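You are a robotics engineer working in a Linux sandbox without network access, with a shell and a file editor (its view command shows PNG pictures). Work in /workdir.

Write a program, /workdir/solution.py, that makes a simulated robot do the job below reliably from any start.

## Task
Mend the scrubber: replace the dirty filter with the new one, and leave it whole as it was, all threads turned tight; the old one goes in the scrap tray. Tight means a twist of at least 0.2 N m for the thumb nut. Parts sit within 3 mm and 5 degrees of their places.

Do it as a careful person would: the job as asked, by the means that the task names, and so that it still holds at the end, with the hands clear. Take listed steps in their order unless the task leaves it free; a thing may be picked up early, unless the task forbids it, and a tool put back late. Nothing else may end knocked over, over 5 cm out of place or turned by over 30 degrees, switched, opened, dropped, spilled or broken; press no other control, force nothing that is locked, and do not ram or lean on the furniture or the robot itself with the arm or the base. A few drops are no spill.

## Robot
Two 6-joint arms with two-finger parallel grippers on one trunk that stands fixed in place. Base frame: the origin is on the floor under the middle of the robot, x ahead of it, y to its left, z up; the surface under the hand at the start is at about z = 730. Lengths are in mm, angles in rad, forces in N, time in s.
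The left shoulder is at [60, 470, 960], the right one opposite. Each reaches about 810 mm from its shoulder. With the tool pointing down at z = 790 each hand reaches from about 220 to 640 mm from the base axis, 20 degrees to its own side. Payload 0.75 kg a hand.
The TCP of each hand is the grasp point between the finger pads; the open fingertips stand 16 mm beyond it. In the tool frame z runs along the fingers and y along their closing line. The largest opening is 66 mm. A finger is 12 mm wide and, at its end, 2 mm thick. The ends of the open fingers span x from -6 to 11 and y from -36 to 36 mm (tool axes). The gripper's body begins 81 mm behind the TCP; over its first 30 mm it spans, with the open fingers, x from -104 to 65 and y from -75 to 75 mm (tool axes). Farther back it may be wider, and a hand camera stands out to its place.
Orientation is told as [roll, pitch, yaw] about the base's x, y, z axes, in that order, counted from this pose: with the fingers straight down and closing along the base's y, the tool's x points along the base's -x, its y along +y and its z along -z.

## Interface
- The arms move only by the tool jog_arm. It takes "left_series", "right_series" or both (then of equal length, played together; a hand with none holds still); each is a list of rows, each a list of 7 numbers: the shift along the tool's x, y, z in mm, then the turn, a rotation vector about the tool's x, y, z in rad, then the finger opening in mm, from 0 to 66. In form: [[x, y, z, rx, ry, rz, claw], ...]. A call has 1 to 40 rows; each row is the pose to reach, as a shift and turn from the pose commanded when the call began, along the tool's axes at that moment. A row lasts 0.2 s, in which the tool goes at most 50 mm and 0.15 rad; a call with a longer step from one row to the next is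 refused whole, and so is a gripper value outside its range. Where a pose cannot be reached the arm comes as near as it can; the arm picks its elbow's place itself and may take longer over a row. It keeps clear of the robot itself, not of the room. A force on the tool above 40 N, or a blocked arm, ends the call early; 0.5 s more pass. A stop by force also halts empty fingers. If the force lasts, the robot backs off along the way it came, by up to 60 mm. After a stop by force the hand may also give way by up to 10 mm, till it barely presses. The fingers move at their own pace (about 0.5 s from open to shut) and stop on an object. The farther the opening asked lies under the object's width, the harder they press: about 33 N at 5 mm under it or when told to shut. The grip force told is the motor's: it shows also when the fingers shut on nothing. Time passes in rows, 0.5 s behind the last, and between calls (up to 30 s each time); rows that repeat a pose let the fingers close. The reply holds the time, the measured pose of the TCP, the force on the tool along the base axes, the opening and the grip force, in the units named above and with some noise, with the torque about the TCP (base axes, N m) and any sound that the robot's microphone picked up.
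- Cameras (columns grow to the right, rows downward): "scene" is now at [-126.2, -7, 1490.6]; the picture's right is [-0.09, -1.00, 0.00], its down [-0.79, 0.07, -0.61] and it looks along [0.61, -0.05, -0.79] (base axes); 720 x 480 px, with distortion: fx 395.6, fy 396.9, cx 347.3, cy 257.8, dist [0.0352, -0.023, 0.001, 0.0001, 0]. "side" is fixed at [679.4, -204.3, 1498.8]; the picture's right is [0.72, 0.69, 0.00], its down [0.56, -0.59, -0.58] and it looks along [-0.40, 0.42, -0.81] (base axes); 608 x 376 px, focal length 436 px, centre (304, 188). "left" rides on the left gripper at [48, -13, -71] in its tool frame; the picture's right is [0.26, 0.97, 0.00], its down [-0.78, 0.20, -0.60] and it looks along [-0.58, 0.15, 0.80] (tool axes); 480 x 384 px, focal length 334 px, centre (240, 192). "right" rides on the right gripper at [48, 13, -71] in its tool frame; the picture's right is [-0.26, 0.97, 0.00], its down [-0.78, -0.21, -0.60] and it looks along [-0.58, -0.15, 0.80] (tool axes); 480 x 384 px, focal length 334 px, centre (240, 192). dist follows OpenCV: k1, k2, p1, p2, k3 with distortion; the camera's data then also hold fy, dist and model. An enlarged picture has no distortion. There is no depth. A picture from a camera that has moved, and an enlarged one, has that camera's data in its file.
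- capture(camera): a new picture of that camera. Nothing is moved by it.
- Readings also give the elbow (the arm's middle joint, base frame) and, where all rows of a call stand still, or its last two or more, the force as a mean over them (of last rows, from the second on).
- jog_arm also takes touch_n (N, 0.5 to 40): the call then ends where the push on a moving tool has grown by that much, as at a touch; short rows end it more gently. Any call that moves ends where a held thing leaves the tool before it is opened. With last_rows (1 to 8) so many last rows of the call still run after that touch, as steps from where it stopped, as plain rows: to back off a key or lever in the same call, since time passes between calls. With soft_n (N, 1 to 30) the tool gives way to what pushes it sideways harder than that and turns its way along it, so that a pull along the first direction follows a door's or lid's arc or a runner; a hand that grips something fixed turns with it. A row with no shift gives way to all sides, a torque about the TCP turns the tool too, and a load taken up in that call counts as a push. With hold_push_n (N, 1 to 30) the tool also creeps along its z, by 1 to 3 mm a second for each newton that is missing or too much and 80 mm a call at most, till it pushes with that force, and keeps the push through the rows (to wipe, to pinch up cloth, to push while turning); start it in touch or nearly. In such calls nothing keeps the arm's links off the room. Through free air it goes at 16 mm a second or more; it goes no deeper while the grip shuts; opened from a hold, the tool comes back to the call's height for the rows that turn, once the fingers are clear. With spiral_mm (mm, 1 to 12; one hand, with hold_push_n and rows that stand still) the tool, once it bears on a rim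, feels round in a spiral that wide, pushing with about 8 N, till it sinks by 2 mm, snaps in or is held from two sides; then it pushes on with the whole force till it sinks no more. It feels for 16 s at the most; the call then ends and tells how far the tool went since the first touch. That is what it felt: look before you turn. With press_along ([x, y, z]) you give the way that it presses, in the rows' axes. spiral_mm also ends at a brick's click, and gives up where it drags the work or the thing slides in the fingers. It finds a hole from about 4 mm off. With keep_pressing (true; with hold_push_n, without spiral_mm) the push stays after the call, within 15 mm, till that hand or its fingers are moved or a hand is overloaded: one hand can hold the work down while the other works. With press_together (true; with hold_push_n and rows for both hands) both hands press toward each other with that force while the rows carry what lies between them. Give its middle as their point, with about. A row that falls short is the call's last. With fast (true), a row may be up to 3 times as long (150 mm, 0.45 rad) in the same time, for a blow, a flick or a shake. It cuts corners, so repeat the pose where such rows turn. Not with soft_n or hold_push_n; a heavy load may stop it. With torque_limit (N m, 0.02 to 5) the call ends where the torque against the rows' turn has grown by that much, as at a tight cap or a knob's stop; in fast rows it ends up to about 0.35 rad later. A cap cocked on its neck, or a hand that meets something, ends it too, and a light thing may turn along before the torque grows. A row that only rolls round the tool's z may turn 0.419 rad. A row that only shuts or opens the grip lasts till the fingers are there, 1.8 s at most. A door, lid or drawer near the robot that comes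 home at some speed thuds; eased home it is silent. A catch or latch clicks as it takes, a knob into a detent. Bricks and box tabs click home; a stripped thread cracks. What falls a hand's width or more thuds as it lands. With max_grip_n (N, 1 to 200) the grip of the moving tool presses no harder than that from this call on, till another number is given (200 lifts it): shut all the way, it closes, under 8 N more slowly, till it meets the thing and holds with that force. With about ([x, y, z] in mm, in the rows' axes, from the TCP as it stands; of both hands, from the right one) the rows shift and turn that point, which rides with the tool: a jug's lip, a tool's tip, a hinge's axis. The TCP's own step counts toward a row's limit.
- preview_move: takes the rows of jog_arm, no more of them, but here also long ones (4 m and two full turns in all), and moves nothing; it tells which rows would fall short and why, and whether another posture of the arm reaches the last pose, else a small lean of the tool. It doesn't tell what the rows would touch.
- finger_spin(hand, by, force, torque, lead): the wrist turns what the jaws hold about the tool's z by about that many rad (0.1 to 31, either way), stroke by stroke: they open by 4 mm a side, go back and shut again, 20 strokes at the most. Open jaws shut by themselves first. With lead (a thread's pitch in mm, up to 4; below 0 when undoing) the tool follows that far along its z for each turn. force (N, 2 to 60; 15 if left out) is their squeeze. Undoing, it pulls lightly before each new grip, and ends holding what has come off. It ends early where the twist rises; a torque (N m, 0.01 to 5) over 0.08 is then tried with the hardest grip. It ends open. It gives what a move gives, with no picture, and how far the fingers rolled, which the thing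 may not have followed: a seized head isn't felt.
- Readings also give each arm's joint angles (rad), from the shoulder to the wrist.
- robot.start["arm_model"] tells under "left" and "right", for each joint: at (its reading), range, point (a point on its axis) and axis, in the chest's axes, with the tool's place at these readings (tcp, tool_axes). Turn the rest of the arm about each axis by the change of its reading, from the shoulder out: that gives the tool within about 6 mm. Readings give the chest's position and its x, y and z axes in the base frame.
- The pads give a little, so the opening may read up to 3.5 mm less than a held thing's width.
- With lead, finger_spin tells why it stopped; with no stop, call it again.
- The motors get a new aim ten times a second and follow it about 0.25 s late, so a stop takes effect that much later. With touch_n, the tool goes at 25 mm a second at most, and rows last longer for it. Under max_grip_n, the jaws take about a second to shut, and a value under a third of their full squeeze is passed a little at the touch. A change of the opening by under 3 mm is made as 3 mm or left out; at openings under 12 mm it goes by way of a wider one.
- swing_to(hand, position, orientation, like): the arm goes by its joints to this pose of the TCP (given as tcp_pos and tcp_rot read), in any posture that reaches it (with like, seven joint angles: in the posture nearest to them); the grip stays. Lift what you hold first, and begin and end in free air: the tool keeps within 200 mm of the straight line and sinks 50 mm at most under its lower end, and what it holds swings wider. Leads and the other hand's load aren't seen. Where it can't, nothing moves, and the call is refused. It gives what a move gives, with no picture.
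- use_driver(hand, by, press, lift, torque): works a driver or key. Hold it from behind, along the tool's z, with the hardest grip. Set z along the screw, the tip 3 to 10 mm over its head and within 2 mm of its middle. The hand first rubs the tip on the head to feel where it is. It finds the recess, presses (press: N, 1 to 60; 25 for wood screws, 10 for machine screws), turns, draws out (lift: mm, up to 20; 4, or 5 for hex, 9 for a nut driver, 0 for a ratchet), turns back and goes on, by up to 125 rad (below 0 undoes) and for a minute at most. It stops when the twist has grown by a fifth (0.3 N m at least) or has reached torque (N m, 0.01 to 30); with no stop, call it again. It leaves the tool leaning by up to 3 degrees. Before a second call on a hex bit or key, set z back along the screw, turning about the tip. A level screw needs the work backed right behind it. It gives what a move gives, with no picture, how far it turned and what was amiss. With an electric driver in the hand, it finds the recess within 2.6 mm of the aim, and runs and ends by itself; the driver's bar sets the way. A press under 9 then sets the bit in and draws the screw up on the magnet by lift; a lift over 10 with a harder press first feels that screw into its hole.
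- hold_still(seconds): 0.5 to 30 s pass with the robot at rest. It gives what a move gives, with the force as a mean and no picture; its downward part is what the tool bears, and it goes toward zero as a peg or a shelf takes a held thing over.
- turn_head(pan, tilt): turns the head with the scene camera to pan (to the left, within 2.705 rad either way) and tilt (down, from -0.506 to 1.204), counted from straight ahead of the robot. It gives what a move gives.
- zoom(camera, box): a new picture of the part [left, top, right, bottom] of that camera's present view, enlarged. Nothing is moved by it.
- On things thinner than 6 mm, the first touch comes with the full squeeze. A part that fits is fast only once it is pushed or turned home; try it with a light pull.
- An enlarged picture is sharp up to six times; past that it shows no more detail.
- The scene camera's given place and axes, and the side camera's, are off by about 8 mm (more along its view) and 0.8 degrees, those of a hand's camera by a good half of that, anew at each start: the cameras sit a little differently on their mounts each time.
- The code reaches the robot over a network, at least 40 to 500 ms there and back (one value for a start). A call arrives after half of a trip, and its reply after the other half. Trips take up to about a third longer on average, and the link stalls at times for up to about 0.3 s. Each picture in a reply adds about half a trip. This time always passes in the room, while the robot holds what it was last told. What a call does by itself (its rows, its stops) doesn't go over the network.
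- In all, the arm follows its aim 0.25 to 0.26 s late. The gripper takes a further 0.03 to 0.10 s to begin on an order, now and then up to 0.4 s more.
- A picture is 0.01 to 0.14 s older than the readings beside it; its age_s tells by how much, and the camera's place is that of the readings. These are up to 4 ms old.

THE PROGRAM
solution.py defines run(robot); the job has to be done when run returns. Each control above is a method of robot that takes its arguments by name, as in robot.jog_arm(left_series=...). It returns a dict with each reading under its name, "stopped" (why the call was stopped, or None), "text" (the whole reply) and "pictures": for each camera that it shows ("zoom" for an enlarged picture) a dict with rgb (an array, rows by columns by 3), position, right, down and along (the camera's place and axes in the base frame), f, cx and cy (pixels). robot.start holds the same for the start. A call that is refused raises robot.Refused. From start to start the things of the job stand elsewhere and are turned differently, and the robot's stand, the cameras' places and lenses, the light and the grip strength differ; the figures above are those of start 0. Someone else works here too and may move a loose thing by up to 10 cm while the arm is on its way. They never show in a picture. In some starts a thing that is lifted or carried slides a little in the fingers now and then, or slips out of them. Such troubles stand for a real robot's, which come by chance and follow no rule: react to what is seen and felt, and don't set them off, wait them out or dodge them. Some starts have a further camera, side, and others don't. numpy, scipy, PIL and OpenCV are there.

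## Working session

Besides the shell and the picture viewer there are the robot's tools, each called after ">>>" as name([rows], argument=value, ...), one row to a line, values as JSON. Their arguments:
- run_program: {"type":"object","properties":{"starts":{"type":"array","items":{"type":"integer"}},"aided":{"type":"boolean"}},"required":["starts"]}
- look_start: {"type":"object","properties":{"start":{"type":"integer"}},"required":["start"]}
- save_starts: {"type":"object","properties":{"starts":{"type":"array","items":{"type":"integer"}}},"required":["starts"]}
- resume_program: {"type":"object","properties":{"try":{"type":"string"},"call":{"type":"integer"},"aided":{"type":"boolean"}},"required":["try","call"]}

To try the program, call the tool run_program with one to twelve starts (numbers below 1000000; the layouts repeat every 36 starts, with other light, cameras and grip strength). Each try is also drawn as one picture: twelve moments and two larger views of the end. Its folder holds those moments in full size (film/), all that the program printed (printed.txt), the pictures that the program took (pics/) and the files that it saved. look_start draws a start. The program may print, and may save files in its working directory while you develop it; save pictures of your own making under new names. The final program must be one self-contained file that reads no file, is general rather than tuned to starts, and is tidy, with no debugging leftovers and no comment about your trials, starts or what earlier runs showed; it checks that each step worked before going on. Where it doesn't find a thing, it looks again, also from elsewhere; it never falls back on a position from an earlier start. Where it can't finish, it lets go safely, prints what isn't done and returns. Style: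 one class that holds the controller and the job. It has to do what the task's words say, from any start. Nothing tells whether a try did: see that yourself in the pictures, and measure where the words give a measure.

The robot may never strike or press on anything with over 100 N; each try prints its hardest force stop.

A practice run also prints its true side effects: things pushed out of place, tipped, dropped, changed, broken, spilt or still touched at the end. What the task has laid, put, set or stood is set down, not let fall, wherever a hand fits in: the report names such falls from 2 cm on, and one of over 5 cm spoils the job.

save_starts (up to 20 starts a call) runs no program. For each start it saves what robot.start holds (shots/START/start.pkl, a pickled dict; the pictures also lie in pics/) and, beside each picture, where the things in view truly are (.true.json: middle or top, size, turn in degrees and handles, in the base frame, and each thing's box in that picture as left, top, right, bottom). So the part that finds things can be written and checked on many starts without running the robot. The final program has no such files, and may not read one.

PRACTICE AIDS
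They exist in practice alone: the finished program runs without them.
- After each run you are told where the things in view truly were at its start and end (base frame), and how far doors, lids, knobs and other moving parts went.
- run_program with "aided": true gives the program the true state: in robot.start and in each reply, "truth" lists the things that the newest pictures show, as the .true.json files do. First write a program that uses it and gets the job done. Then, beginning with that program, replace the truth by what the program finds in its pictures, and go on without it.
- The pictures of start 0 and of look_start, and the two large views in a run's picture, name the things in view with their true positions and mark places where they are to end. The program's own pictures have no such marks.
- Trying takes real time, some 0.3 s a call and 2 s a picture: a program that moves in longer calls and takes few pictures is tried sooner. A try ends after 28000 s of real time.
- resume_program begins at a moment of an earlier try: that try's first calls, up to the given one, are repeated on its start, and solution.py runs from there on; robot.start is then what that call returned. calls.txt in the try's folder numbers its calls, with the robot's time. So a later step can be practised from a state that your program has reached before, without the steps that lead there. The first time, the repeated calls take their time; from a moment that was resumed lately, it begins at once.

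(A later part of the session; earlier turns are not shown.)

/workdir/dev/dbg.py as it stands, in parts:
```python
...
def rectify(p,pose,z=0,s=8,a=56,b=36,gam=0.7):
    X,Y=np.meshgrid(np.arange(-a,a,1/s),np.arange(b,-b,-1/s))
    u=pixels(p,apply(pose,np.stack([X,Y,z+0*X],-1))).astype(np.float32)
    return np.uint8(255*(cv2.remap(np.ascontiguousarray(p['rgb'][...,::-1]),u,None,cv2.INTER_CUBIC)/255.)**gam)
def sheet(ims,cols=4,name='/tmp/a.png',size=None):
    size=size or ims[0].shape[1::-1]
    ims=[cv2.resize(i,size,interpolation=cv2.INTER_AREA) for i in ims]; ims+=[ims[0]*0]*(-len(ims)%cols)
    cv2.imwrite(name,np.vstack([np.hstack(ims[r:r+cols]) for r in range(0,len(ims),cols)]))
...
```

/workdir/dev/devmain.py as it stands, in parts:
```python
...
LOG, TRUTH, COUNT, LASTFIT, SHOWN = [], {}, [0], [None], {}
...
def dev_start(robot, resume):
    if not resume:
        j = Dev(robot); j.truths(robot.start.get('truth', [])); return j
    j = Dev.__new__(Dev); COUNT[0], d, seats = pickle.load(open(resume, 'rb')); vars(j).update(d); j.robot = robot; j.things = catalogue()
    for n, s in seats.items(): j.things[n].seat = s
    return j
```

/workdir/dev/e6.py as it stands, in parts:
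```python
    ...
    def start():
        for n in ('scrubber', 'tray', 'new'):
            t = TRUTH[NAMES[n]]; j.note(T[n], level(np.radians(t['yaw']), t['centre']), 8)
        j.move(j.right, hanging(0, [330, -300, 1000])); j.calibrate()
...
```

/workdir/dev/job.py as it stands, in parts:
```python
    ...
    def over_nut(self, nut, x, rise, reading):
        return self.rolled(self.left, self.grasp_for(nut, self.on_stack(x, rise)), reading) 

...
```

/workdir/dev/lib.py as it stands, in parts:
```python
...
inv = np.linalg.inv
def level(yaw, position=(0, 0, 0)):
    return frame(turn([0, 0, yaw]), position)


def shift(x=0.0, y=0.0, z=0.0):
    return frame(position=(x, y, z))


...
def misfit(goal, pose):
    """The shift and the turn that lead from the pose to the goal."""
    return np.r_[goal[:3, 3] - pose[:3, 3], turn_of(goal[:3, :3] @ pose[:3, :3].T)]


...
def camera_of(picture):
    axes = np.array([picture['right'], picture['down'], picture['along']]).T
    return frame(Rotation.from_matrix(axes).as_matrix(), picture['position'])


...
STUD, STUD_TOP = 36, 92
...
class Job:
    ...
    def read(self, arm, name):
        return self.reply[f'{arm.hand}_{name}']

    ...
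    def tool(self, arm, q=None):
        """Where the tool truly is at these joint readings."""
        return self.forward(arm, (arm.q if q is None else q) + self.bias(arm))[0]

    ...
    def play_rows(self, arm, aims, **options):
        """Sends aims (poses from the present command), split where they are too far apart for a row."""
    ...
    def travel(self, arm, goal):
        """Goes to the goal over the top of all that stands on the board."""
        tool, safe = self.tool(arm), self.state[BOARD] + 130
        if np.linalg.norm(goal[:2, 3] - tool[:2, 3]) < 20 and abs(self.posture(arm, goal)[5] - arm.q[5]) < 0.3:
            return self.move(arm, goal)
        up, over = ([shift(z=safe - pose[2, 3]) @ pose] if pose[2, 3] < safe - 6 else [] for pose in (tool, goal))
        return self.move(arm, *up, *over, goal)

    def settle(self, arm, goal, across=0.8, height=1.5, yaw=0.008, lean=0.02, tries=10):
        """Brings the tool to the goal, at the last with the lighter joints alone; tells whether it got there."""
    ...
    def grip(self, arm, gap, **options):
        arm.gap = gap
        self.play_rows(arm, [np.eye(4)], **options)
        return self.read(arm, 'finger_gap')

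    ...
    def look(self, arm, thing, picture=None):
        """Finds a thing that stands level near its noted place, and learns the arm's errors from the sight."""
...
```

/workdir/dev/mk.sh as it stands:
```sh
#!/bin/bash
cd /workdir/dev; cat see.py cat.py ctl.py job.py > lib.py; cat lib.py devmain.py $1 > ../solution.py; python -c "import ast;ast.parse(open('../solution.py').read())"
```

View /tmp/a.png

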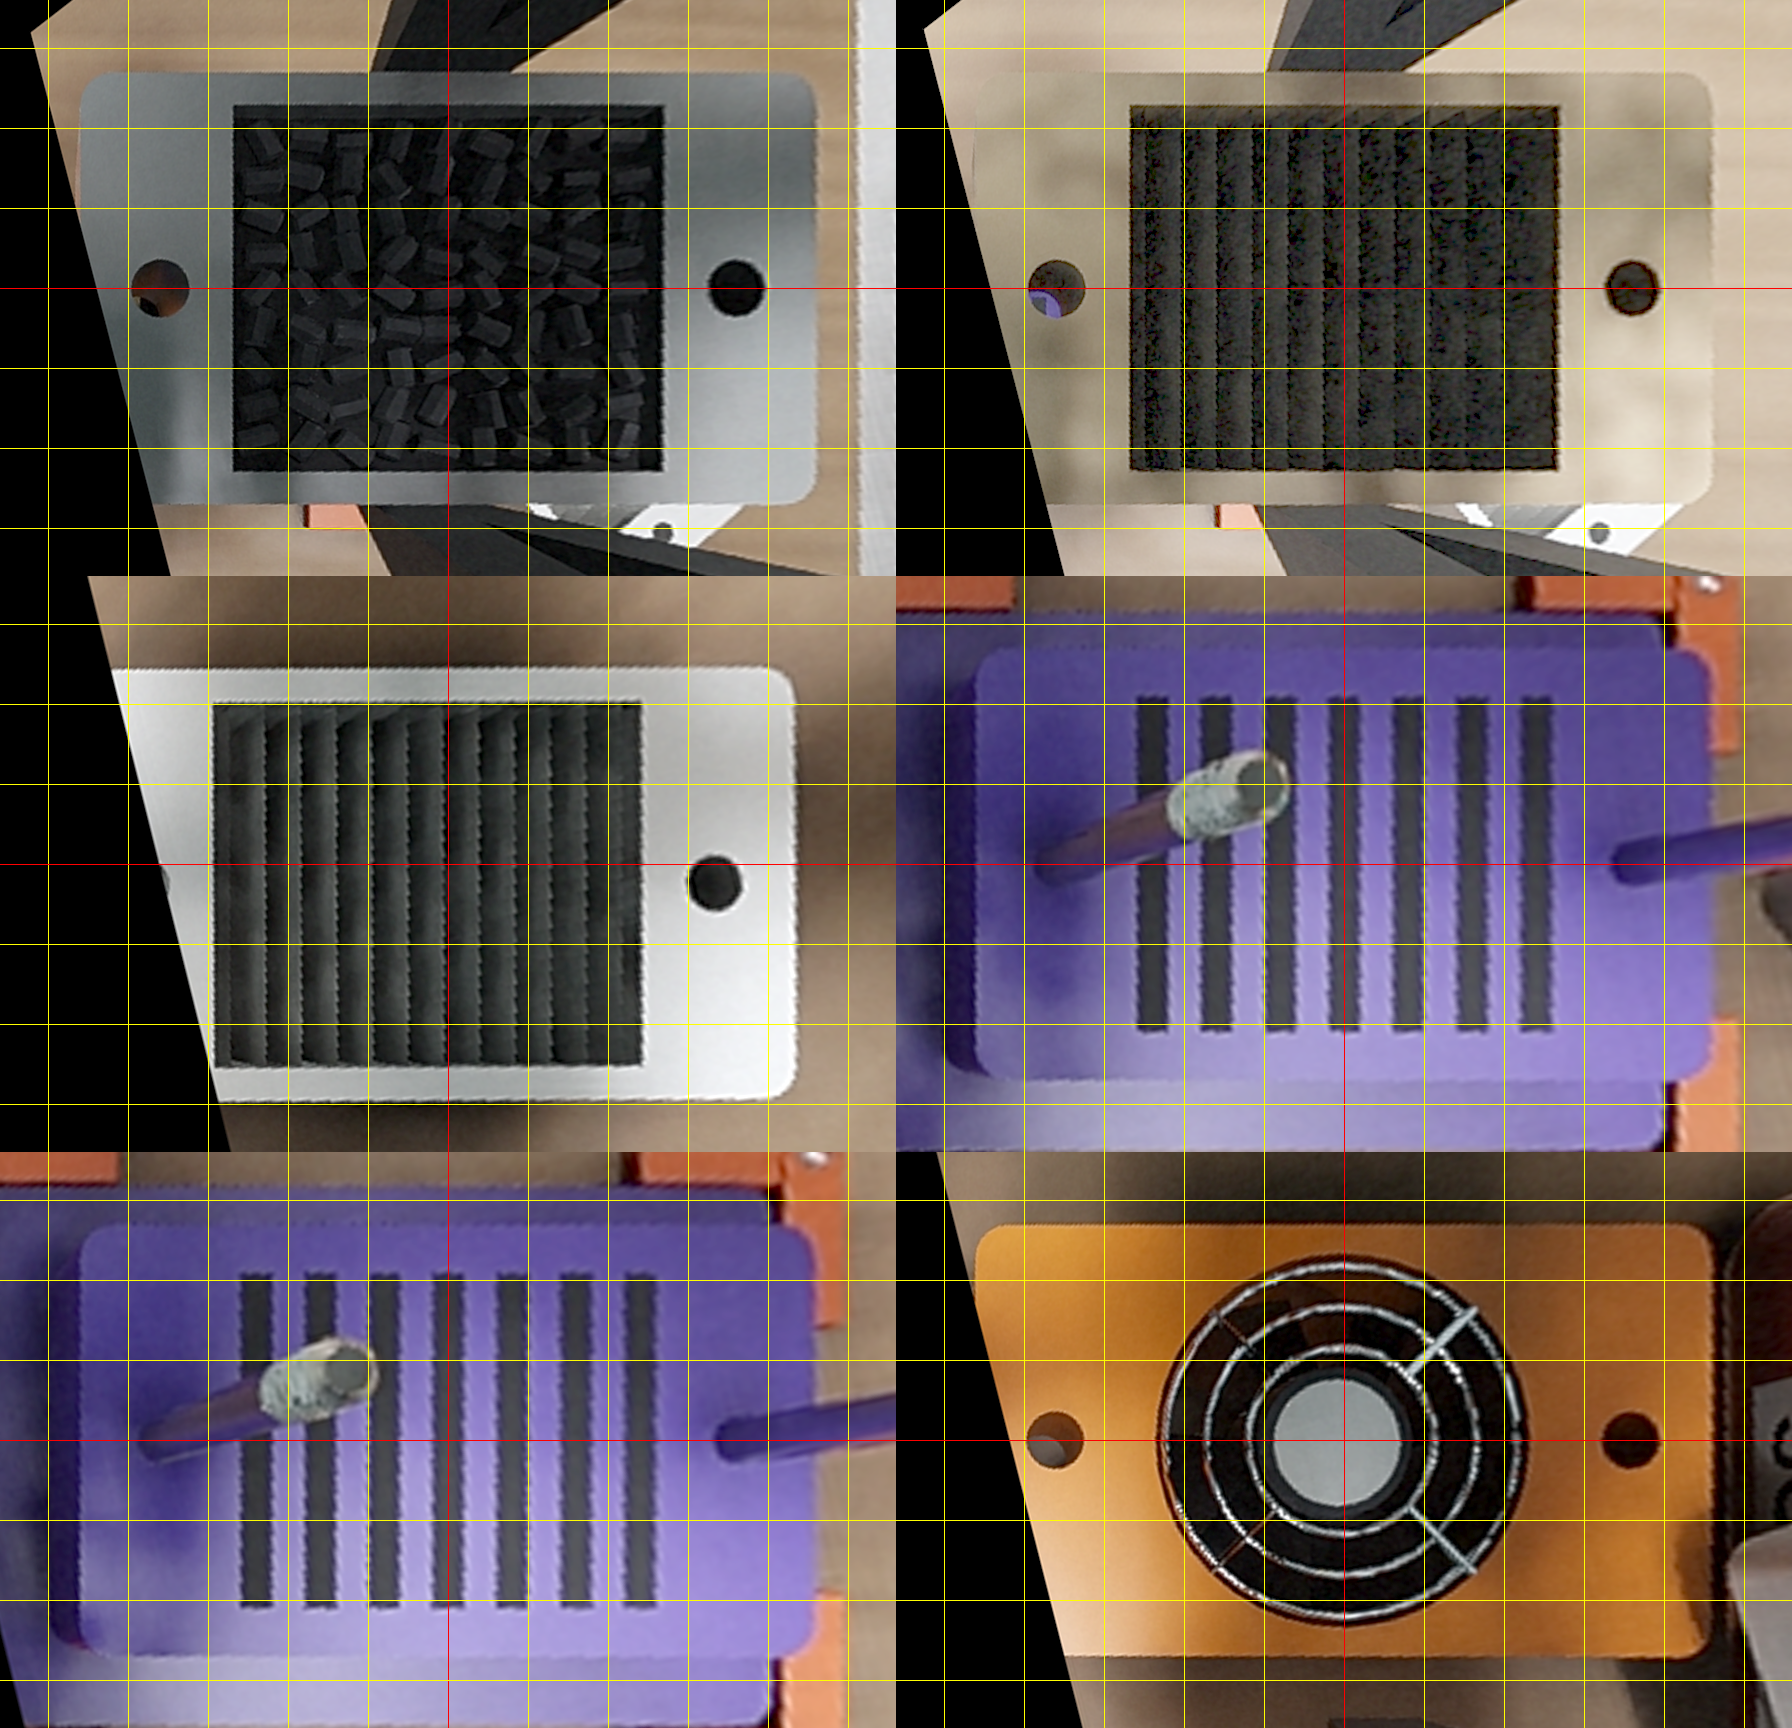

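```bash
cd /workdir/dev; cat > e7.py <<'EOF'
RESUME = '/workdir/runs/010_start0/ck_1.pkl'
def run(robot):
    j = dev_start(robot, RESUME); T = j.things; L = j.left; nut=T['near nut']; x=-STUD
    try:
        L.gap = 40
        j.travel(L, j.over_nut(nut, x, 30, 1.0)); j.settle(L, j.over_nut(nut, x, 14, 1.0), 2, 3); j.look(L, T['scrubber'])
        for dz,dx in ((0,0),(-3.5,0),(3.5,0),(0,-3),(-3.5,-3)):
            j.settle(L, j.over_nut(nut, x, dz, 1.0)@shift(x=dx), 0.8, 1)
            print('CONFIG',dz,dx,misfit(j.over_nut(nut, x, 0, 1.0),j.tool(L)))
            j.grip(L,0); out=[]
            for k in range(14):
                Job.play_rows(j,L,[level(0.04)]); t=[t['yaw'] for t in j.reply.get('truth',[]) if t['name']=='thumb nut' and t['centre'][1]>100]
                out.append('%.2f/%.1f/%s'%(j.read(L,'moment')[2],np.degrees(L.q[5]),t[0] if t else ''))
            print('  '.join(out)); L.aim[5]=L.q[5]
            j.grip(L,40)
    finally: pickle.dump(LOG, open('log.pkl', 'wb'))
EOF
./mk.sh e7.py
```

```text
(no output)
```

>>> resume_program(try="010_start0", call=7, aided=true)

```text
start 0: the program ran to its end; ended at 160 s after 103 calls; force stops 0; side effects: none; picture: runs/012_start0/film.png
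truly, at the start (base frame, mm): filter middle [361.0, -36.0, 748.0], turned -140.0 degrees; carbon cartridge middle [380.0, 85.0, 796.0], turned -90.0 degrees; scrubber fan middle [380.0, 85.0, 815.0], turned -90.0 degrees; thumb nut middle [380.0, 121.0, 829.0], turned -90.0 degrees; thumb nut middle [380.0, 49.0, 829.0], turned -90.0 degrees; dirty filter middle [380.0, 85.0, 776.0], turned -90.0 degrees; scrap top [400.0, 250.0, 743.0], turned -90.0 degrees; air scrubber base middle [380.0, 85.0, 785.0], turned -90.0 degrees; air scrubber project board middle [445.0, 85.0, 737.0], turned -90.0 degrees; round dusting brush middle [502.0, -215.0, 773.0], turned -90.0 degrees; cleaning caddy middle [325.0, -271.0, 747.0], turned -90.0 degrees; scrubber leaflet middle [624.0, 85.0, 872.0], turned -90.0 degrees; pump spray bottle middle [290.0, 367.0, 785.0], turned -90.0 degrees; scrap tray middle [400.0, 250.0, 751.0], turned -90.0 degrees; bed adhesive stick middle [290.0, 433.0, 773.0], turned -90.0 degrees; adhesive cap middle [222.0, 365.0, 742.0], turned -90.0 degrees
truly, at the end (base frame, mm): filter middle [361.0, -36.0, 748.0], turned -140.0 degrees; carbon cartridge middle [380.0, 85.0, 796.0], turned -91.0 degrees; scrubber fan middle [380.0, 85.0, 815.0], turned -91.0 degrees; thumb nut middle [380.0, 121.0, 829.0], turned -131.0 degrees; thumb nut middle [380.0, 49.0, 829.0], turned -91.0 degrees; dirty filter middle [380.0, 85.0, 776.0], turned -91.0 degrees; scrap top [400.0, 250.0, 743.0], turned -90.0 degrees; air scrubber base middle [380.0, 85.0, 785.0], turned -91.0 degrees; air scrubber project board middle [445.0, 85.0, 737.0], turned -90.0 degrees; scrap tray middle [400.0, 250.0, 751.0], turned -90.0 degrees; scrubber leaflet middle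 [624.0, 85.0, 872.0], turned -90.0 degrees; pump spray bottle middle [290.0, 367.0, 785.0], turned -90.0 degrees; cleaning caddy middle [325.0, -271.0, 747.0], turned -90.0 degrees; round dusting brush middle [502.0, -215.0, 773.0], turned -90.0 degrees; adhesive cap middle [222.0, 365.0, 742.0], turned -90.0 degrees; motor lead plug middle [388.0, -457.0, 735.0], turned -90.0 degrees
,-91,1
79 t120    TRUE fan 381,84,816,-91,1
81 t122    TRUE nut 381,120,831,-125,1 380,48,830,-91,1
83 t125    TRUE nut 381,120,831,-126,1 380,48,830,-91,1; cartridge 380,85,797,-91,1; fan 381,85,816,-91,1; base 380,85,787,-91,1
84 t126    TRUE nut 381,120,831,-126,1 381,48,830,-91,1; cartridge 381,85,797,-91,1; fan 381,84,816,-91,1
85 t127    TRUE nut 381,120,831,-126,1 380,48,831,-91,1; fan 381,85,816,-91,1
86 t129    TRUE cartridge 381,85,798,-91,1; dirty 380,85,778,-91,1; fan 381,85,817,-91,1
87 t130    TRUE nut 381,120,831,-127,1 380,48,831,-91,1
88 t131    TRUE nut 381,121,832,-127,1 380,49,831,-91,1; cartridge 380,85,798,-91,1
90 t134    TRUE nut 381,121,832,-128,0 380,49,831,-91,0; cartridge 380,85,798,-91,0; dirty 380,85,778,-91,0; fan 381,85,817,-91,0; base 380,85,787,-91,0
0.26/55.8/-124.0  0.30/53.1/-125.0  0.26/51.1/-125.0  0.28/48.8/-125.0  0.25/46.3/-125.0  0.26/44.0/-125.0  0.22/41.6/-126.0  0.22/39.2/-126.0  0.34/37.5/-126.0  0.28/35.1/-126.0  0.39/33.0/-127.0  0.37/31.0/-127.0  0.35/28.3/-127.0  0.40/26.1/-128.0
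91 t135    TRUE nut 380,121,829,-127,0 380,49,829,-90,0; cartridge 380,85,796,-90,0; dirty 380,85,776,-90,0; fan 380,85,815,-90,0; base 380,85,785,-90,0
94 t140 settle 3 True [ 0.6 -0.5  0.9 -0.1 -0.3 -0.1]
CONFIG -3.5 -3 [-2.4 -0.9  4.4 -0.  -0.  -0. ]
95 t142    TRUE nut 380,122,829,-127,0 380,50,830,-90,0; cartridge 380,86,796,-90,0; fan 380,86,815,-90,0; base 380,85,786,-90,0
95 t142 roll J7 0.995 gap 24.8 32.6 F [0.7, -0.2, 3.5] M [-0.05, -0.08, 0.0] [382.9 127.3 840.6]
96 t143    TRUE nut 380,122,830,-127,0 379,50,830,-90,0; base 380,86,786,-90,0
97 t144    TRUE nut 380,122,829,-128,0 380,50,830,-90,0; dirty 380,86,776,-90,0
98 t145    TRUE base 380,86,785,-90,0
99 t146    TRUE dirty 380,85,776,-90,0; base 380,85,785,-90,0
100 t148    TRUE cartridge 380,85,796,-90,0
101 t149    TRUE nut 380,121,829,-128,0 380,49,829,-90,0; fan 380,85,815,-90,0
102 t150    TRUE nut 380,121,829,-129,0 380,49,829,-90,0
107 t156    TRUE nut 380,121,829,-130,0 380,49,829,-90,0
108 t157    TRUE cartridge 380,85,796,-91,0; dirty 380,85,776,-91,0; fan 380,85,815,-91,0
109 t158    TRUE nut 380,121,829,-130,0 380,49,829,-91,0; base 380,85,785,-91,0
0.27/56.4/-127.0  0.25/54.2/-128.0  0.29/51.7/-128.0  0.25/49.1/-128.0  0.31/47.6/-128.0  0.33/45.1/-128.0  0.22/42.4/-129.0  0.29/40.1/-129.0  0.28/37.8/-129.0  0.26/35.2/-129.0  0.30/33.5/-129.0  0.33/31.1/-130.0  0.37/29.0/-130.0  0.36/27.1/-130.0
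110 t160    TRUE nut 380,121,829,-131,0 380,49,829,-91,0
```

```bash
cd /workdir; grep -v TRUE runs/012_start0/printed.txt | cut -c1-300
```

```text
9 t25 settle 1 True [ 0.1 -0.5  1.8 -0.2 -0.3 -0.4]
10 t25 look scrubber True #0 0.68 [ 0.1  0.1 -0.2  0.1 -0.2 -0. ] s1 [381.   90.7 739.3] -90.0 [ 13   5  -8 -63  20 -63]
11 t28 settle 1 True [0.2 0.4 0.6 0.3 0.1 0. ]
CONFIG 0 0 [0.2 0.4 0.6 0.  0.  0. ]
12 t29 roll J7 0.997 gap 24.8 33.4 F [1.7, -0.2, 8.6] M [0.26, 0.19, 0.02] [380.7 126.3 844.1]
0.12/55.5/-92.0  0.14/53.1/-94.0  0.21/50.8/-96.0  0.18/48.6/-99.0  0.19/46.5/-101.0  0.26/44.4/-103.0  0.26/42.3/-105.0  0.29/40.1/-107.0  0.31/37.7/-109.0  0.34/35.5/-111.0  0.34/33.3/-112.0  0.35/31.1/-113.0  0.30/28.7/-113.0  0.27/26.3/-114.0
31 t54 settle 4 True [ 0.2 -0.6 -0.3 -0.3 -0.3 -0.2]
CONFIG -3.5 0 [ 0.2 -0.6  3.2 -0.  -0.  -0. ]
32 t56 roll J7 1.001 gap 24.5 32.9 F [-2.9, 2.7, 0.0] M [0.07, -0.04, 0.0] [381.  126.6 842. ]
0.29/56.4/-114.0  0.24/54.0/-114.0  0.19/51.8/-115.0  0.25/49.8/-115.0  0.32/47.2/-115.0  0.32/45.0/-116.0  0.33/43.0/-116.0  0.37/41.1/-117.0  0.32/38.3/-117.0  0.36/35.9/-118.0  0.31/33.6/-118.0  0.35/31.5/-119.0  0.37/29.4/-119.0  0.43/27.3/-120.0
57 t92 settle 10 False [ 0.4 -0.4  1.7 -0.1 -0.3 -0.3]
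CONFIG 3.5 0 [ 0.4 -0.4 -1.8 -0.  -0.  -0. ]
58 t93 roll J7 1.003 gap 24.8 33.0 F [-0.4, 0.1, 5.7] M [0.18, 0.21, 0.04] [381.  126.1 846.6]
0.27/56.5/-120.0  0.30/54.6/-120.0  0.35/52.2/-121.0  0.26/49.7/-121.0  0.23/47.1/-121.0  0.24/44.8/-121.0  0.28/43.1/-122.0  0.28/40.6/-122.0  0.31/38.3/-122.0  0.35/36.3/-123.0  0.30/33.9/-123.0  0.33/31.5/-124.0  0.35/29.3/-124.0  0.35/27.2/-124.0
75 t115 settle 2 True [-0.4  0.5 -0.6  0.3  0.2  0.2]
CONFIG 0 -3 [-3.4  0.1 -0.6  0.   0.   0. ]
76 t117 roll J7 0.988 gap 24.8 33.3 F [1.6, -1.6, -0.3] M [0.36, 0.15, 0.04] [385.1 126.3 846.3]
0.26/55.8/-124.0  0.30/53.1/-125.0  0.26/51.1/-125.0  0.28/48.8/-125.0  0.25/46.3/-125.0  0.26/44.0/-125.0  0.22/41.6/-126.0  0.22/39.2/-126.0  0.34/37.5/-126.0  0.28/35.1/-126.0  0.39/33.0/-127.0  0.37/31.0/-127.0  0.35/28.3/-127.0  0.40/26.1/-128.0
94 t140 settle 3 True [ 0.6 -0.5  0.9 -0.1 -0.3 -0.1]
CONFIG -3.5 -3 [-2.4 -0.9  4.4 -0.  -0.  -0. ]
95 t142 roll J7 0.995 gap 24.8 32.6 F [0.7, -0.2, 3.5] M [-0.05, -0.08, 0.0] [382.9 127.3 840.6]
0.27/56.4/-127.0  0.25/54.2/-128.0  0.29/51.7/-128.0  0.25/49.1/-128.0  0.31/47.6/-128.0  0.33/45.1/-128.0  0.22/42.4/-129.0  0.29/40.1/-129.0  0.28/37.8/-129.0  0.26/35.2/-129.0  0.30/33.5/-129.0  0.33/31.1/-130.0  0.37/29.0/-130.0  0.36/27.1/-130.0
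```

```bash
cd /workdir/dev; cat > col.py <<'EOF'
from dbg import *
import json
def truth(s):
    out={}
    for c in ('scene','side'):
        t=json.load(open('../shots/%d/pics/000_%s.true.json'%(s,c)))
        for x in (t if isinstance(t,list) else t['things']): out[x['name']]=x
    return out
def undist(p):
    if 'dist' not in p: return p
    K=np.array([[p['f'],0,p['cx']-.5],[0,p['fy'],p['cy']-.5],[0,0,1]]); K2=K.copy(); K2[1,1]=p['f']
    return dict(p,rgb=cv2.undistort(p['rgb'],K,np.array(p['dist']),None,K2))
if __name__=='__main__':
  ims=[]
  for s in range(0,36,2):
    st=pickle.load(open('../shots/%d/start.pkl'%s,'rb')); p=undist(st['pictures']['scene']); T=truth(s)
    c=T['air scrubber base']['centre']
    im=rectify(p,inv(camera_of(p))@level(-np.pi/2,(420,50,0)),750,0.55,350,220,1.0); ims.append(im)
  sheet(ims,4)
EOF
python col.py
```

```text
(no output)
```

View /tmp/a.png

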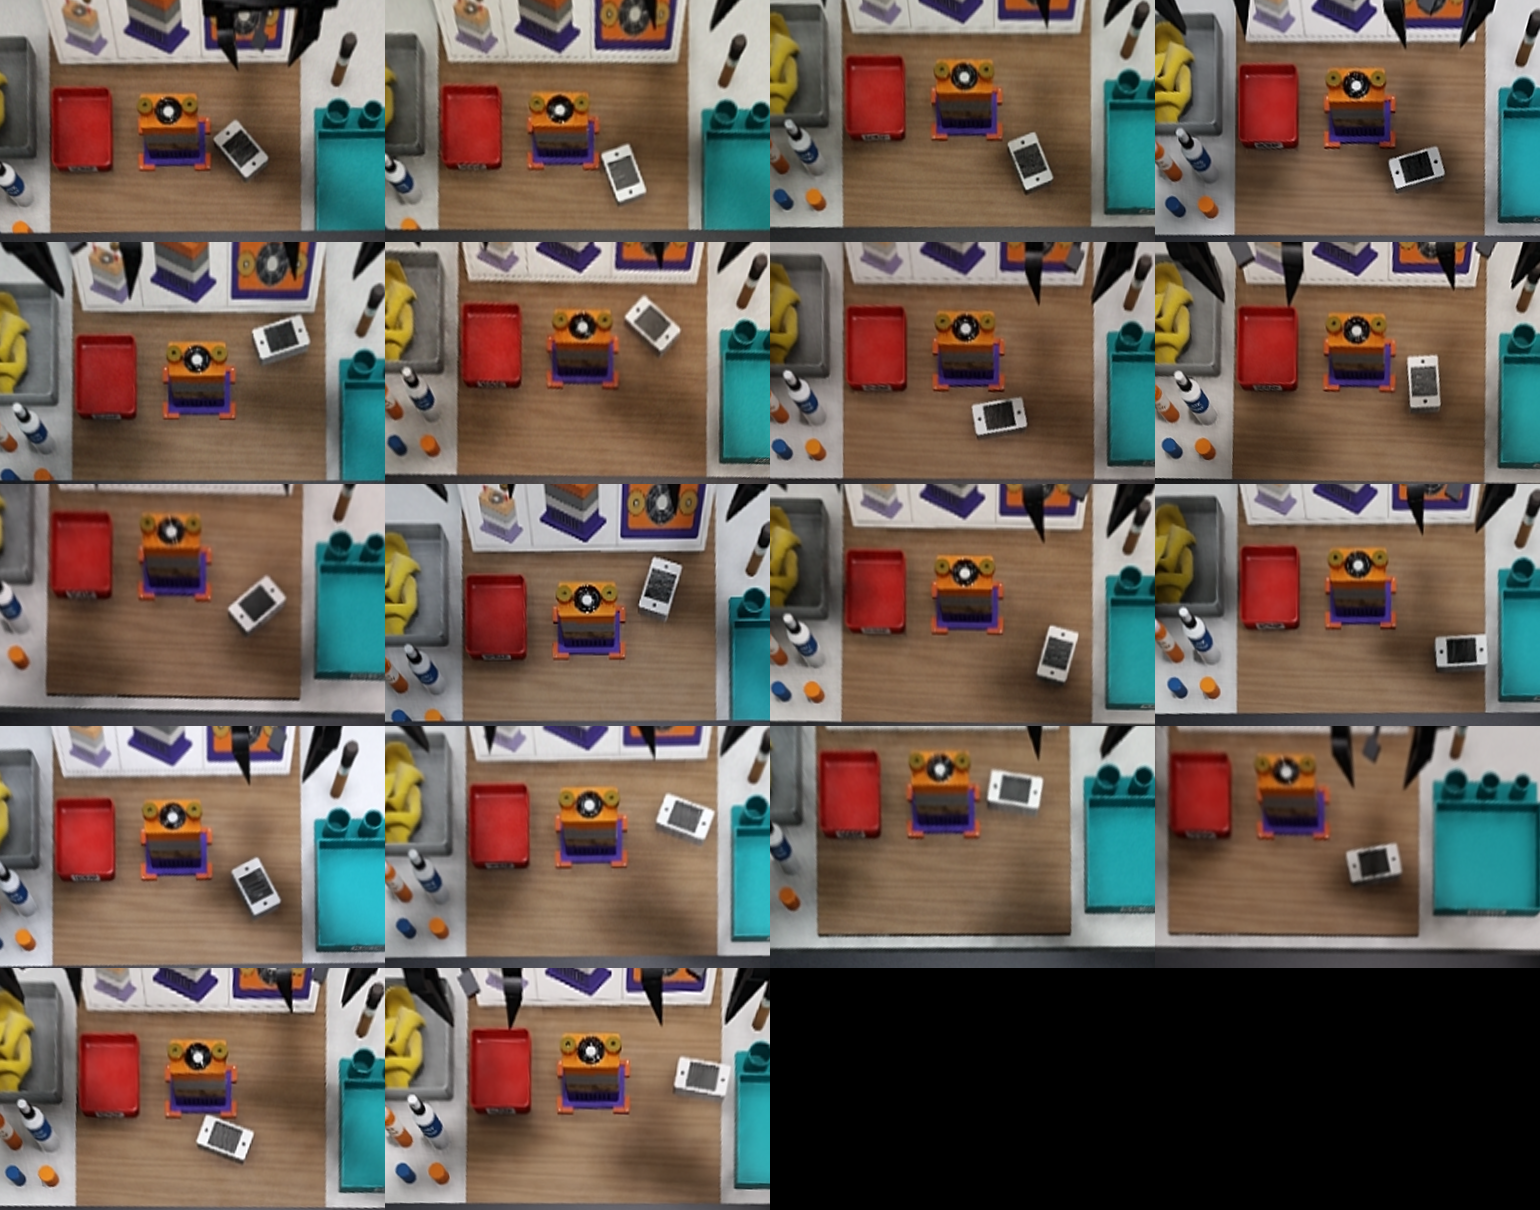

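```bash
cd /workdir/dev; ls -la; cat mk.sh; cat see.py cat.py
```

```text
total 180
drwxr-xr-x 3 agent agent  4096 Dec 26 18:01 .
drwxr-xr-x 7 agent agent  4096 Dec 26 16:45 ..
-rw-r--r-- 1 agent agent   638 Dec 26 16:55 an1.py
-rw-r--r-- 1 agent agent  1214 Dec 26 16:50 an2.py
-rw-r--r-- 1 agent agent  1258 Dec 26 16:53 an3.py
-rw-r--r-- 1 agent agent   475 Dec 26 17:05 an4.py
-rw-r--r-- 1 agent agent  1059 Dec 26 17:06 an5.py
-rw-r--r-- 1 agent agent  1479 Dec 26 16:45 base.py
-rw-r--r-- 1 agent agent  1223 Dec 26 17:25 cat.py
-rw-r--r-- 1 agent agent   791 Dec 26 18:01 col.py
-rw-r--r-- 1 agent agent 16746 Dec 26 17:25 ctl.py
-rw-r--r-- 1 agent agent  1711 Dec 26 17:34 dbg.py
-rw-r--r-- 1 agent agent  4164 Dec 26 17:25 devmain.py
-rw-r--r-- 1 agent agent  1273 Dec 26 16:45 e1.py
-rw-r--r-- 1 agent agent   863 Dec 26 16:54 e2.py
-rw-r--r-- 1 agent agent  1485 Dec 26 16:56 e3.py
-rw-r--r-- 1 agent agent  2278 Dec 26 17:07 e4.py
-rw-r--r-- 1 agent agent  1970 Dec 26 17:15 e5.py
-rw-r--r-- 1 agent agent  1787 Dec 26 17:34 e6.py
-rw-r--r-- 1 agent agent   957 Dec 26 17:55 e7.py
-rw-r--r-- 1 agent agent  4084 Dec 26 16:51 fing.py
-rw-r--r-- 1 agent agent  7068 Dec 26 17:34 job.py
-rw-r--r-- 1 agent agent  1297 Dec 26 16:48 kin.py
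-rw-r--r-- 1 agent agent 34711 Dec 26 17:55 lib.py
-rwxr-xr-x 1 agent agent   178 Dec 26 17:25 mk.sh
drwxr-xr-x 2 agent agent  4096 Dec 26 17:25 old
-rw-r--r-- 1 agent agent  9674 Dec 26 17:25 see.py
-rw-r--r-- 1 agent agent   445 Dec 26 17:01 t1.py
-rw-r--r-- 1 agent agent  2926 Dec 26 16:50 vis.py
#!/bin/bash
cd /workdir/dev; cat see.py cat.py ctl.py job.py > lib.py; cat lib.py devmain.py $1 > ../solution.py; python -c "import ast;ast.parse(open('../solution.py').read())"
from types import SimpleNamespace

import cv2
import numpy as np
from scipy.spatial.transform import Rotation


def turn(vector):
    return Rotation.from_rotvec(vector).as_matrix()


def turn_of(matrix):
    return Rotation.from_matrix(matrix).as_rotvec()


def frame(rotation=np.eye(3), position=(0, 0, 0)):
    pose = np.eye(4)
    pose[:3, :3], pose[:3, 3] = rotation, position
    return pose


def apply(pose, points):
    return np.asarray(points) @ pose[:3, :3].T + pose[:3, 3]


inv = np.linalg.inv


def level(yaw, position=(0, 0, 0)):
    return frame(turn([0, 0, yaw]), position)


def shift(x=0.0, y=0.0, z=0.0):
    return frame(position=(x, y, z))


def hanging(yaw, position=(0, 0, 0)):
    """A pose of the tool with the fingers straight down."""
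    return frame(turn([0, 0, yaw]) @ np.diag([-1.0, 1.0, -1.0]), position)


def yaw_of(pose):
    return np.arctan2(-pose[0, 1], pose[1, 1])


def wrapped(angle, period=2 * np.pi):
    return (angle + period / 2) % period - period / 2


def misfit(goal, pose):
    """The shift and the turn that lead from the pose to the goal."""
    return np.r_[goal[:3, 3] - pose[:3, 3], turn_of(goal[:3, :3] @ pose[:3, :3].T)]


def nudged(pose, step):
    return frame(turn(step[3:]) @ pose[:3, :3], pose[:3, 3] + step[:3])


def camera_of(picture):
    axes = np.array([picture['right'], picture['down'], picture['along']]).T
    return frame(Rotation.from_matrix(axes).as_matrix(), picture['position'])


def pixels(picture, points):
    """Pixel indices of points given in the camera's frame."""
    flat = points[..., :2] / np.maximum(points[..., 2:], 1.0)
    return flat * picture['f'] + (picture['cx'] - 0.5, picture['cy'] - 0.5)


def ring(x, a, b, r, z, step=2.0):
    """Points and tangents round a level, rounded rectangle of half sides a, b (a circle if a = b = r)."""
    rows = []
    for k in range(4):
        u, v = (b, a) if k % 2 else (a, b)
        n, m = int(2 * (v - r) / step), max(int(1.6 * r / step), 4 if r == a else 2)
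        side = [(u, (v - r) * ((2 * i + 1) / n - 1), 0, 1) for i in range(n)]
        bend = [(u - r + r * np.cos(t), v - r + r * np.sin(t), -np.sin(t), np.cos(t))
                for t in (np.arange(m) + 0.5) * np.pi / 2 / m]
        rows += [((px + 1j * py) * 1j ** k + x, (tx + 1j * ty) * 1j ** k) for px, py, tx, ty in side + bend]
    p, t = np.array(rows).T
    return np.c_[p.real, p.imag, np.full(len(p), z), t.real, t.imag, np.zeros(len(p))]


def hidden(solids, points, eye):
    """Which points lie behind one of the solids as seen from the eye."""
    ray = eye - points
    ray /= np.linalg.norm(ray, axis=1)[:, None]
    q = points[:, None] + np.r_[0.6, 1.2, 2:30:1.5, 30:120:3][:, None] * ray[:, None]
    out = np.zeros(len(points), bool)
    for x, a, b, r, z0, z1 in solids:
        d = np.hypot(np.maximum(abs(q[..., 0] - x) - a + r, 0), np.maximum(abs(q[..., 1]) - b + r, 0))
        out |= ((d < r - 0.1) & (q[..., 2] > z0 - 0.01) & (q[..., 2] < z1 - 0.01)).any(1)
    return out


def outline(shape, eye):
    """The edges of a shape that show from the eye: rows of a point and its tangent."""
    levels = {s[:4] + (z,) for s in shape['solids'] for z in s[4:]} | set(shape['marks'])
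    parts = [ring(*level) for level in sorted(levels)]
    for x, a, b, r, z0, z1 in shape['solids']:
        rim = ring(x, a, b, r, z0, 0.25)
        facing = (eye[0] - rim[:, 0]) * rim[:, 4] - (eye[1] - rim[:, 1]) * rim[:, 3] > 0
        for p in rim[facing != np.roll(facing, 1)]:
            parts += [[[p[0], p[1], z, 0, 0, 1]] for z in np.arange(z0 + 1, z1 - 0.5, 2)]
    edges = np.vstack(parts)
    return edges[~hidden(shape['solids'], edges[:, :3], eye)]


def in_view(picture, uv, margin=3):
    """Which pixels lie in the picture and are not masked."""
    h, w = picture['rgb'].shape[:2]
    inside = (uv[..., 0] > margin) & (uv[..., 0] < w - 1 - margin) & (uv[..., 1] > margin) & (uv[..., 1] < h - 1 - margin)
    if 'mask' in picture:
        inside &= ~picture['mask'][np.clip(uv[..., 1], 0, h - 1).astype(int), np.clip(uv[..., 0], 0, w - 1).astype(int)]
    return inside


def edge_gaps(picture, pose, edges, reach):
    """How far the picture's edges lie from the drawn ones, and how that changes with the pose."""
    if 'soft' not in picture:
        picture['soft'] = cv2.GaussianBlur(picture['rgb'].astype(np.float32), (0, 0), 0.7)
    points = apply(pose, edges[:, :3])
    uv = pixels(picture, points)
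    along = pixels(picture, points + 0.1 * edges[:, 3:] @ pose[:3, :3].T) - uv
    along /= np.linalg.norm(along, axis=1)[:, None] + 1e-9
    normal = along[:, ::-1] * (1, -1)
    steps = np.arange(-reach - 1.5, reach + 1.6, 0.5)
    line = uv[:, None] + steps[:, None] * normal[:, None]
    profile = sum(cv2.remap(picture['soft'], (line + k * along[:, None]).astype(np.float32), None, cv2.INTER_LINEAR,
                            borderMode=cv2.BORDER_REPLICATE) for k in (-1.2, 0, 1.2)) / 3
    slope, steps = np.linalg.norm(profile[:, 2:] - profile[:, :-2], axis=2), steps[1:-1]
    a, b, c = slope[:, :-2], slope[:, 1:-1], slope[:, 2:]
    merit = np.sqrt(b) * np.exp(-0.5 * (steps[1:-1] / (0.8 * reach)) ** 2) * ((b >= a) & (b >= c))
    i, k = np.arange(len(uv)), merit.argmax(1)
    a, b, c = a[i, k], b[i, k], c[i, k]
    gap = steps[k + 1] + 0.25 * (a - c) / np.minimum(a - 2 * b + c, -1e-6)
    seen = in_view(picture, uv)
    weight = seen * (merit[i, k] > 0) * np.clip((b - 2.5) / 6, 0, 1)
    grad = np.c_[normal, -(normal * points[:, :2]).sum(1) / points[:, 2]] * picture['f'] / points[:, 2:]
    return np.where(weight > 0, gap, 0), weight, np.c_[grad, np.cross(points - pose[:3, 3], grad)], seen


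def refine(picture, pose, edges, guess, spread, reaches=(6, 4, 3, 2, 2, 1.5)):
    """Fits a pose (camera's frame) to the picture's edges; spread holds the doubts of the guess in its own axes."""
    axes = np.kron(np.eye(2), guess[:3, :3])
    stiff = axes / np.square(spread) @ axes.T
    for reach in reaches:
        gap, weight, slope, seen = edge_gaps(picture, pose, edges, reach)
        step, noise = np.zeros(6), max(0.45, reach / 3.5)
        for _ in range(6):
            w = weight / (1 + ((gap - slope @ step) / (1.5 * noise)) ** 2) ** 2 / (2 * noise) ** 2
            firmness = slope.T @ (slope * w[:, None])
            step = np.linalg.solve(firmness + stiff, slope.T @ (w * gap) - stiff @ misfit(pose, guess))
        pose = nudged(pose, step)
    good = weight * np.exp(-((gap - slope @ step) / 0.8) ** 2)
    return SimpleNamespace(pose=pose, share=good.sum() / max(seen.sum(), 0.3 * len(seen)), good=good, edges=edges,
                           firmness=firmness)


def edge_field(picture, blur):
    """Local edge direction as a doubled angle, nearly independent of contrast."""
    if 'field' not in picture:
        image = cv2.GaussianBlur(np.sqrt(picture['rgb'].astype(np.float32) + 10), (0, 0), 1.0)
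        g = cv2.Sobel(image, -1, 1, 0) + 1j * cv2.Sobel(image, -1, 0, 1)
        field = (g * g).sum(2) / ((abs(g) ** 2).sum(2) + 6.0)
        if 'mask' in picture:
            field[picture['mask']] = 0
        picture['field'] = np.dstack([field.real, field.imag]).astype(np.float32)
    return cv2.GaussianBlur(picture['field'], (0, 0), blur)


def rate(picture, field, rotations, positions, edges):
    """How well the edges agree with the picture for each of many poses (camera's frame)."""
    scores = []
    points, tangents = edges[:, :3].T.astype(np.float32), edges[:, 3:].T.astype(np.float32)
    for i in range(0, len(positions), 4000):
        turned = rotations[i:i + 4000].astype(np.float32)
        p, t = turned @ points + positions[i:i + 4000, :, None].astype(np.float32), turned @ tangents
        x, y = p[:, 0] / p[:, 2], p[:, 1] / p[:, 2]
        dx, dy = t[:, 0] - x * t[:, 2], t[:, 1] - y * t[:, 2]
        seen = cv2.remap(field, x * picture['f'] + (picture['cx'] - 0.5), y * picture['f'] + (picture['cy'] - 0.5), cv2.INTER_LINEAR)
        scores.append(((seen[..., 0] * (dy * dy - dx * dx) - seen[..., 1] * 2 * dx * dy) / (dx * dx + dy * dy + 1e-6)).mean(1))
    return np.concatenate(scores)


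def anneal(picture, pose, edges, spread, count=1200, seed=0):
    """Random search round a pose; spread holds the doubts along and about the thing's own axes."""
    rng, spread = np.random.default_rng(seed), np.array(spread, float)
    scale = picture['f'] / np.linalg.norm(pose[:3, 3])
    edges = edges[::max(1, len(edges) // 130)]
    offsets = rng.normal(size=(3 * count, 6)) * spread
    jitter = max(spread[:3].max() * scale / 2.5, 2.5)
    share = 0.4
    while True:
        rotations, positions = pose[:3, :3] @ turn(offsets[:, 3:]), apply(pose, offsets[:, :3])
        score = rate(picture, edge_field(picture, jitter), rotations, positions, edges)
        score -= 0.006 * score.max() * np.square(offsets / spread).sum(1)
        best = np.argsort(-score)[:count // 15]
        if jitter < 1.5:
            return [frame(rotations[i], positions[i]) for i in best[:12:4]]
        kept = offsets[rng.choice(best, count)]
        offsets = kept + 0.35 * (offsets[rng.choice(best, count)] - offsets[rng.choice(best, count)]) + rng.normal(size=(count, 6)) * spread * share * 0.3
        jitter, share = jitter * 0.8, share * 0.8


def locate(picture, guess, shape, spread):
    """The pose of a shape in the camera's frame, searched for round a guess."""
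    def fit_from(pose, *reaches):
        return refine(picture, pose, outline(shape, inv(pose)[:3, 3]), guess, spread, *reaches)

    starts = [guess] + anneal(picture, guess, outline(shape, inv(guess)[:3, 3]), spread)
    return fit_from(max(map(fit_from, starts), key=lambda fit: fit.share).pose, (3, 2, 1.5))


STUD, STUD_TOP = 36, 92


def catalogue():
    """The things of the job. A shape is a set of upright rounded boxes and of level rounded marks on them."""
    def disc(x, r, *heights):
        return (x, r, r, r, *heights)

    def slab(height, depth, window):
        marks = [disc(-STUD, 3.5, height), disc(STUD, 3.5, height)] + [(*w, height) for w in window]
        return dict(shape=dict(solids=[(0, 46, 27, 4, 0, height)], marks=marks), height=height, depth=depth, width=54,
                    slack=(4, 1.5, 3, 0.03, 0.06, 0.03))

    nut = dict(shape=dict(solids=[disc(0, 12.7, 4, 13)], marks=[disc(0, 3.3, 13)]), height=13, depth=7.5, width=25,
               slack=(2, 1, 3, 0.03, 0.05, 0.001))
    rows = {
        'scrubber': dict(shape=dict(solids=[(0, 56, 38, 4, 0, 4), (0, 46, 27, 4, 4, 28)], marks=[]), height=28),
        'tray': dict(shape=dict(solids=[], marks=[(0, 70, 52.5, 6, 24)]), height=24),
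        'fan': slab(16, 10.5, [disc(0, 23)]), 'cartridge': slab(22, 14, []), 'old': slab(18, 12, []), 'new': slab(18, 12, []),
        'near nut': nut, 'far nut': nut}
    return {name: SimpleNamespace(name=name, index=25 + 3 * i, seat=0, share=0.3, **row) for i, (name, row) in enumerate(rows.items())}
```

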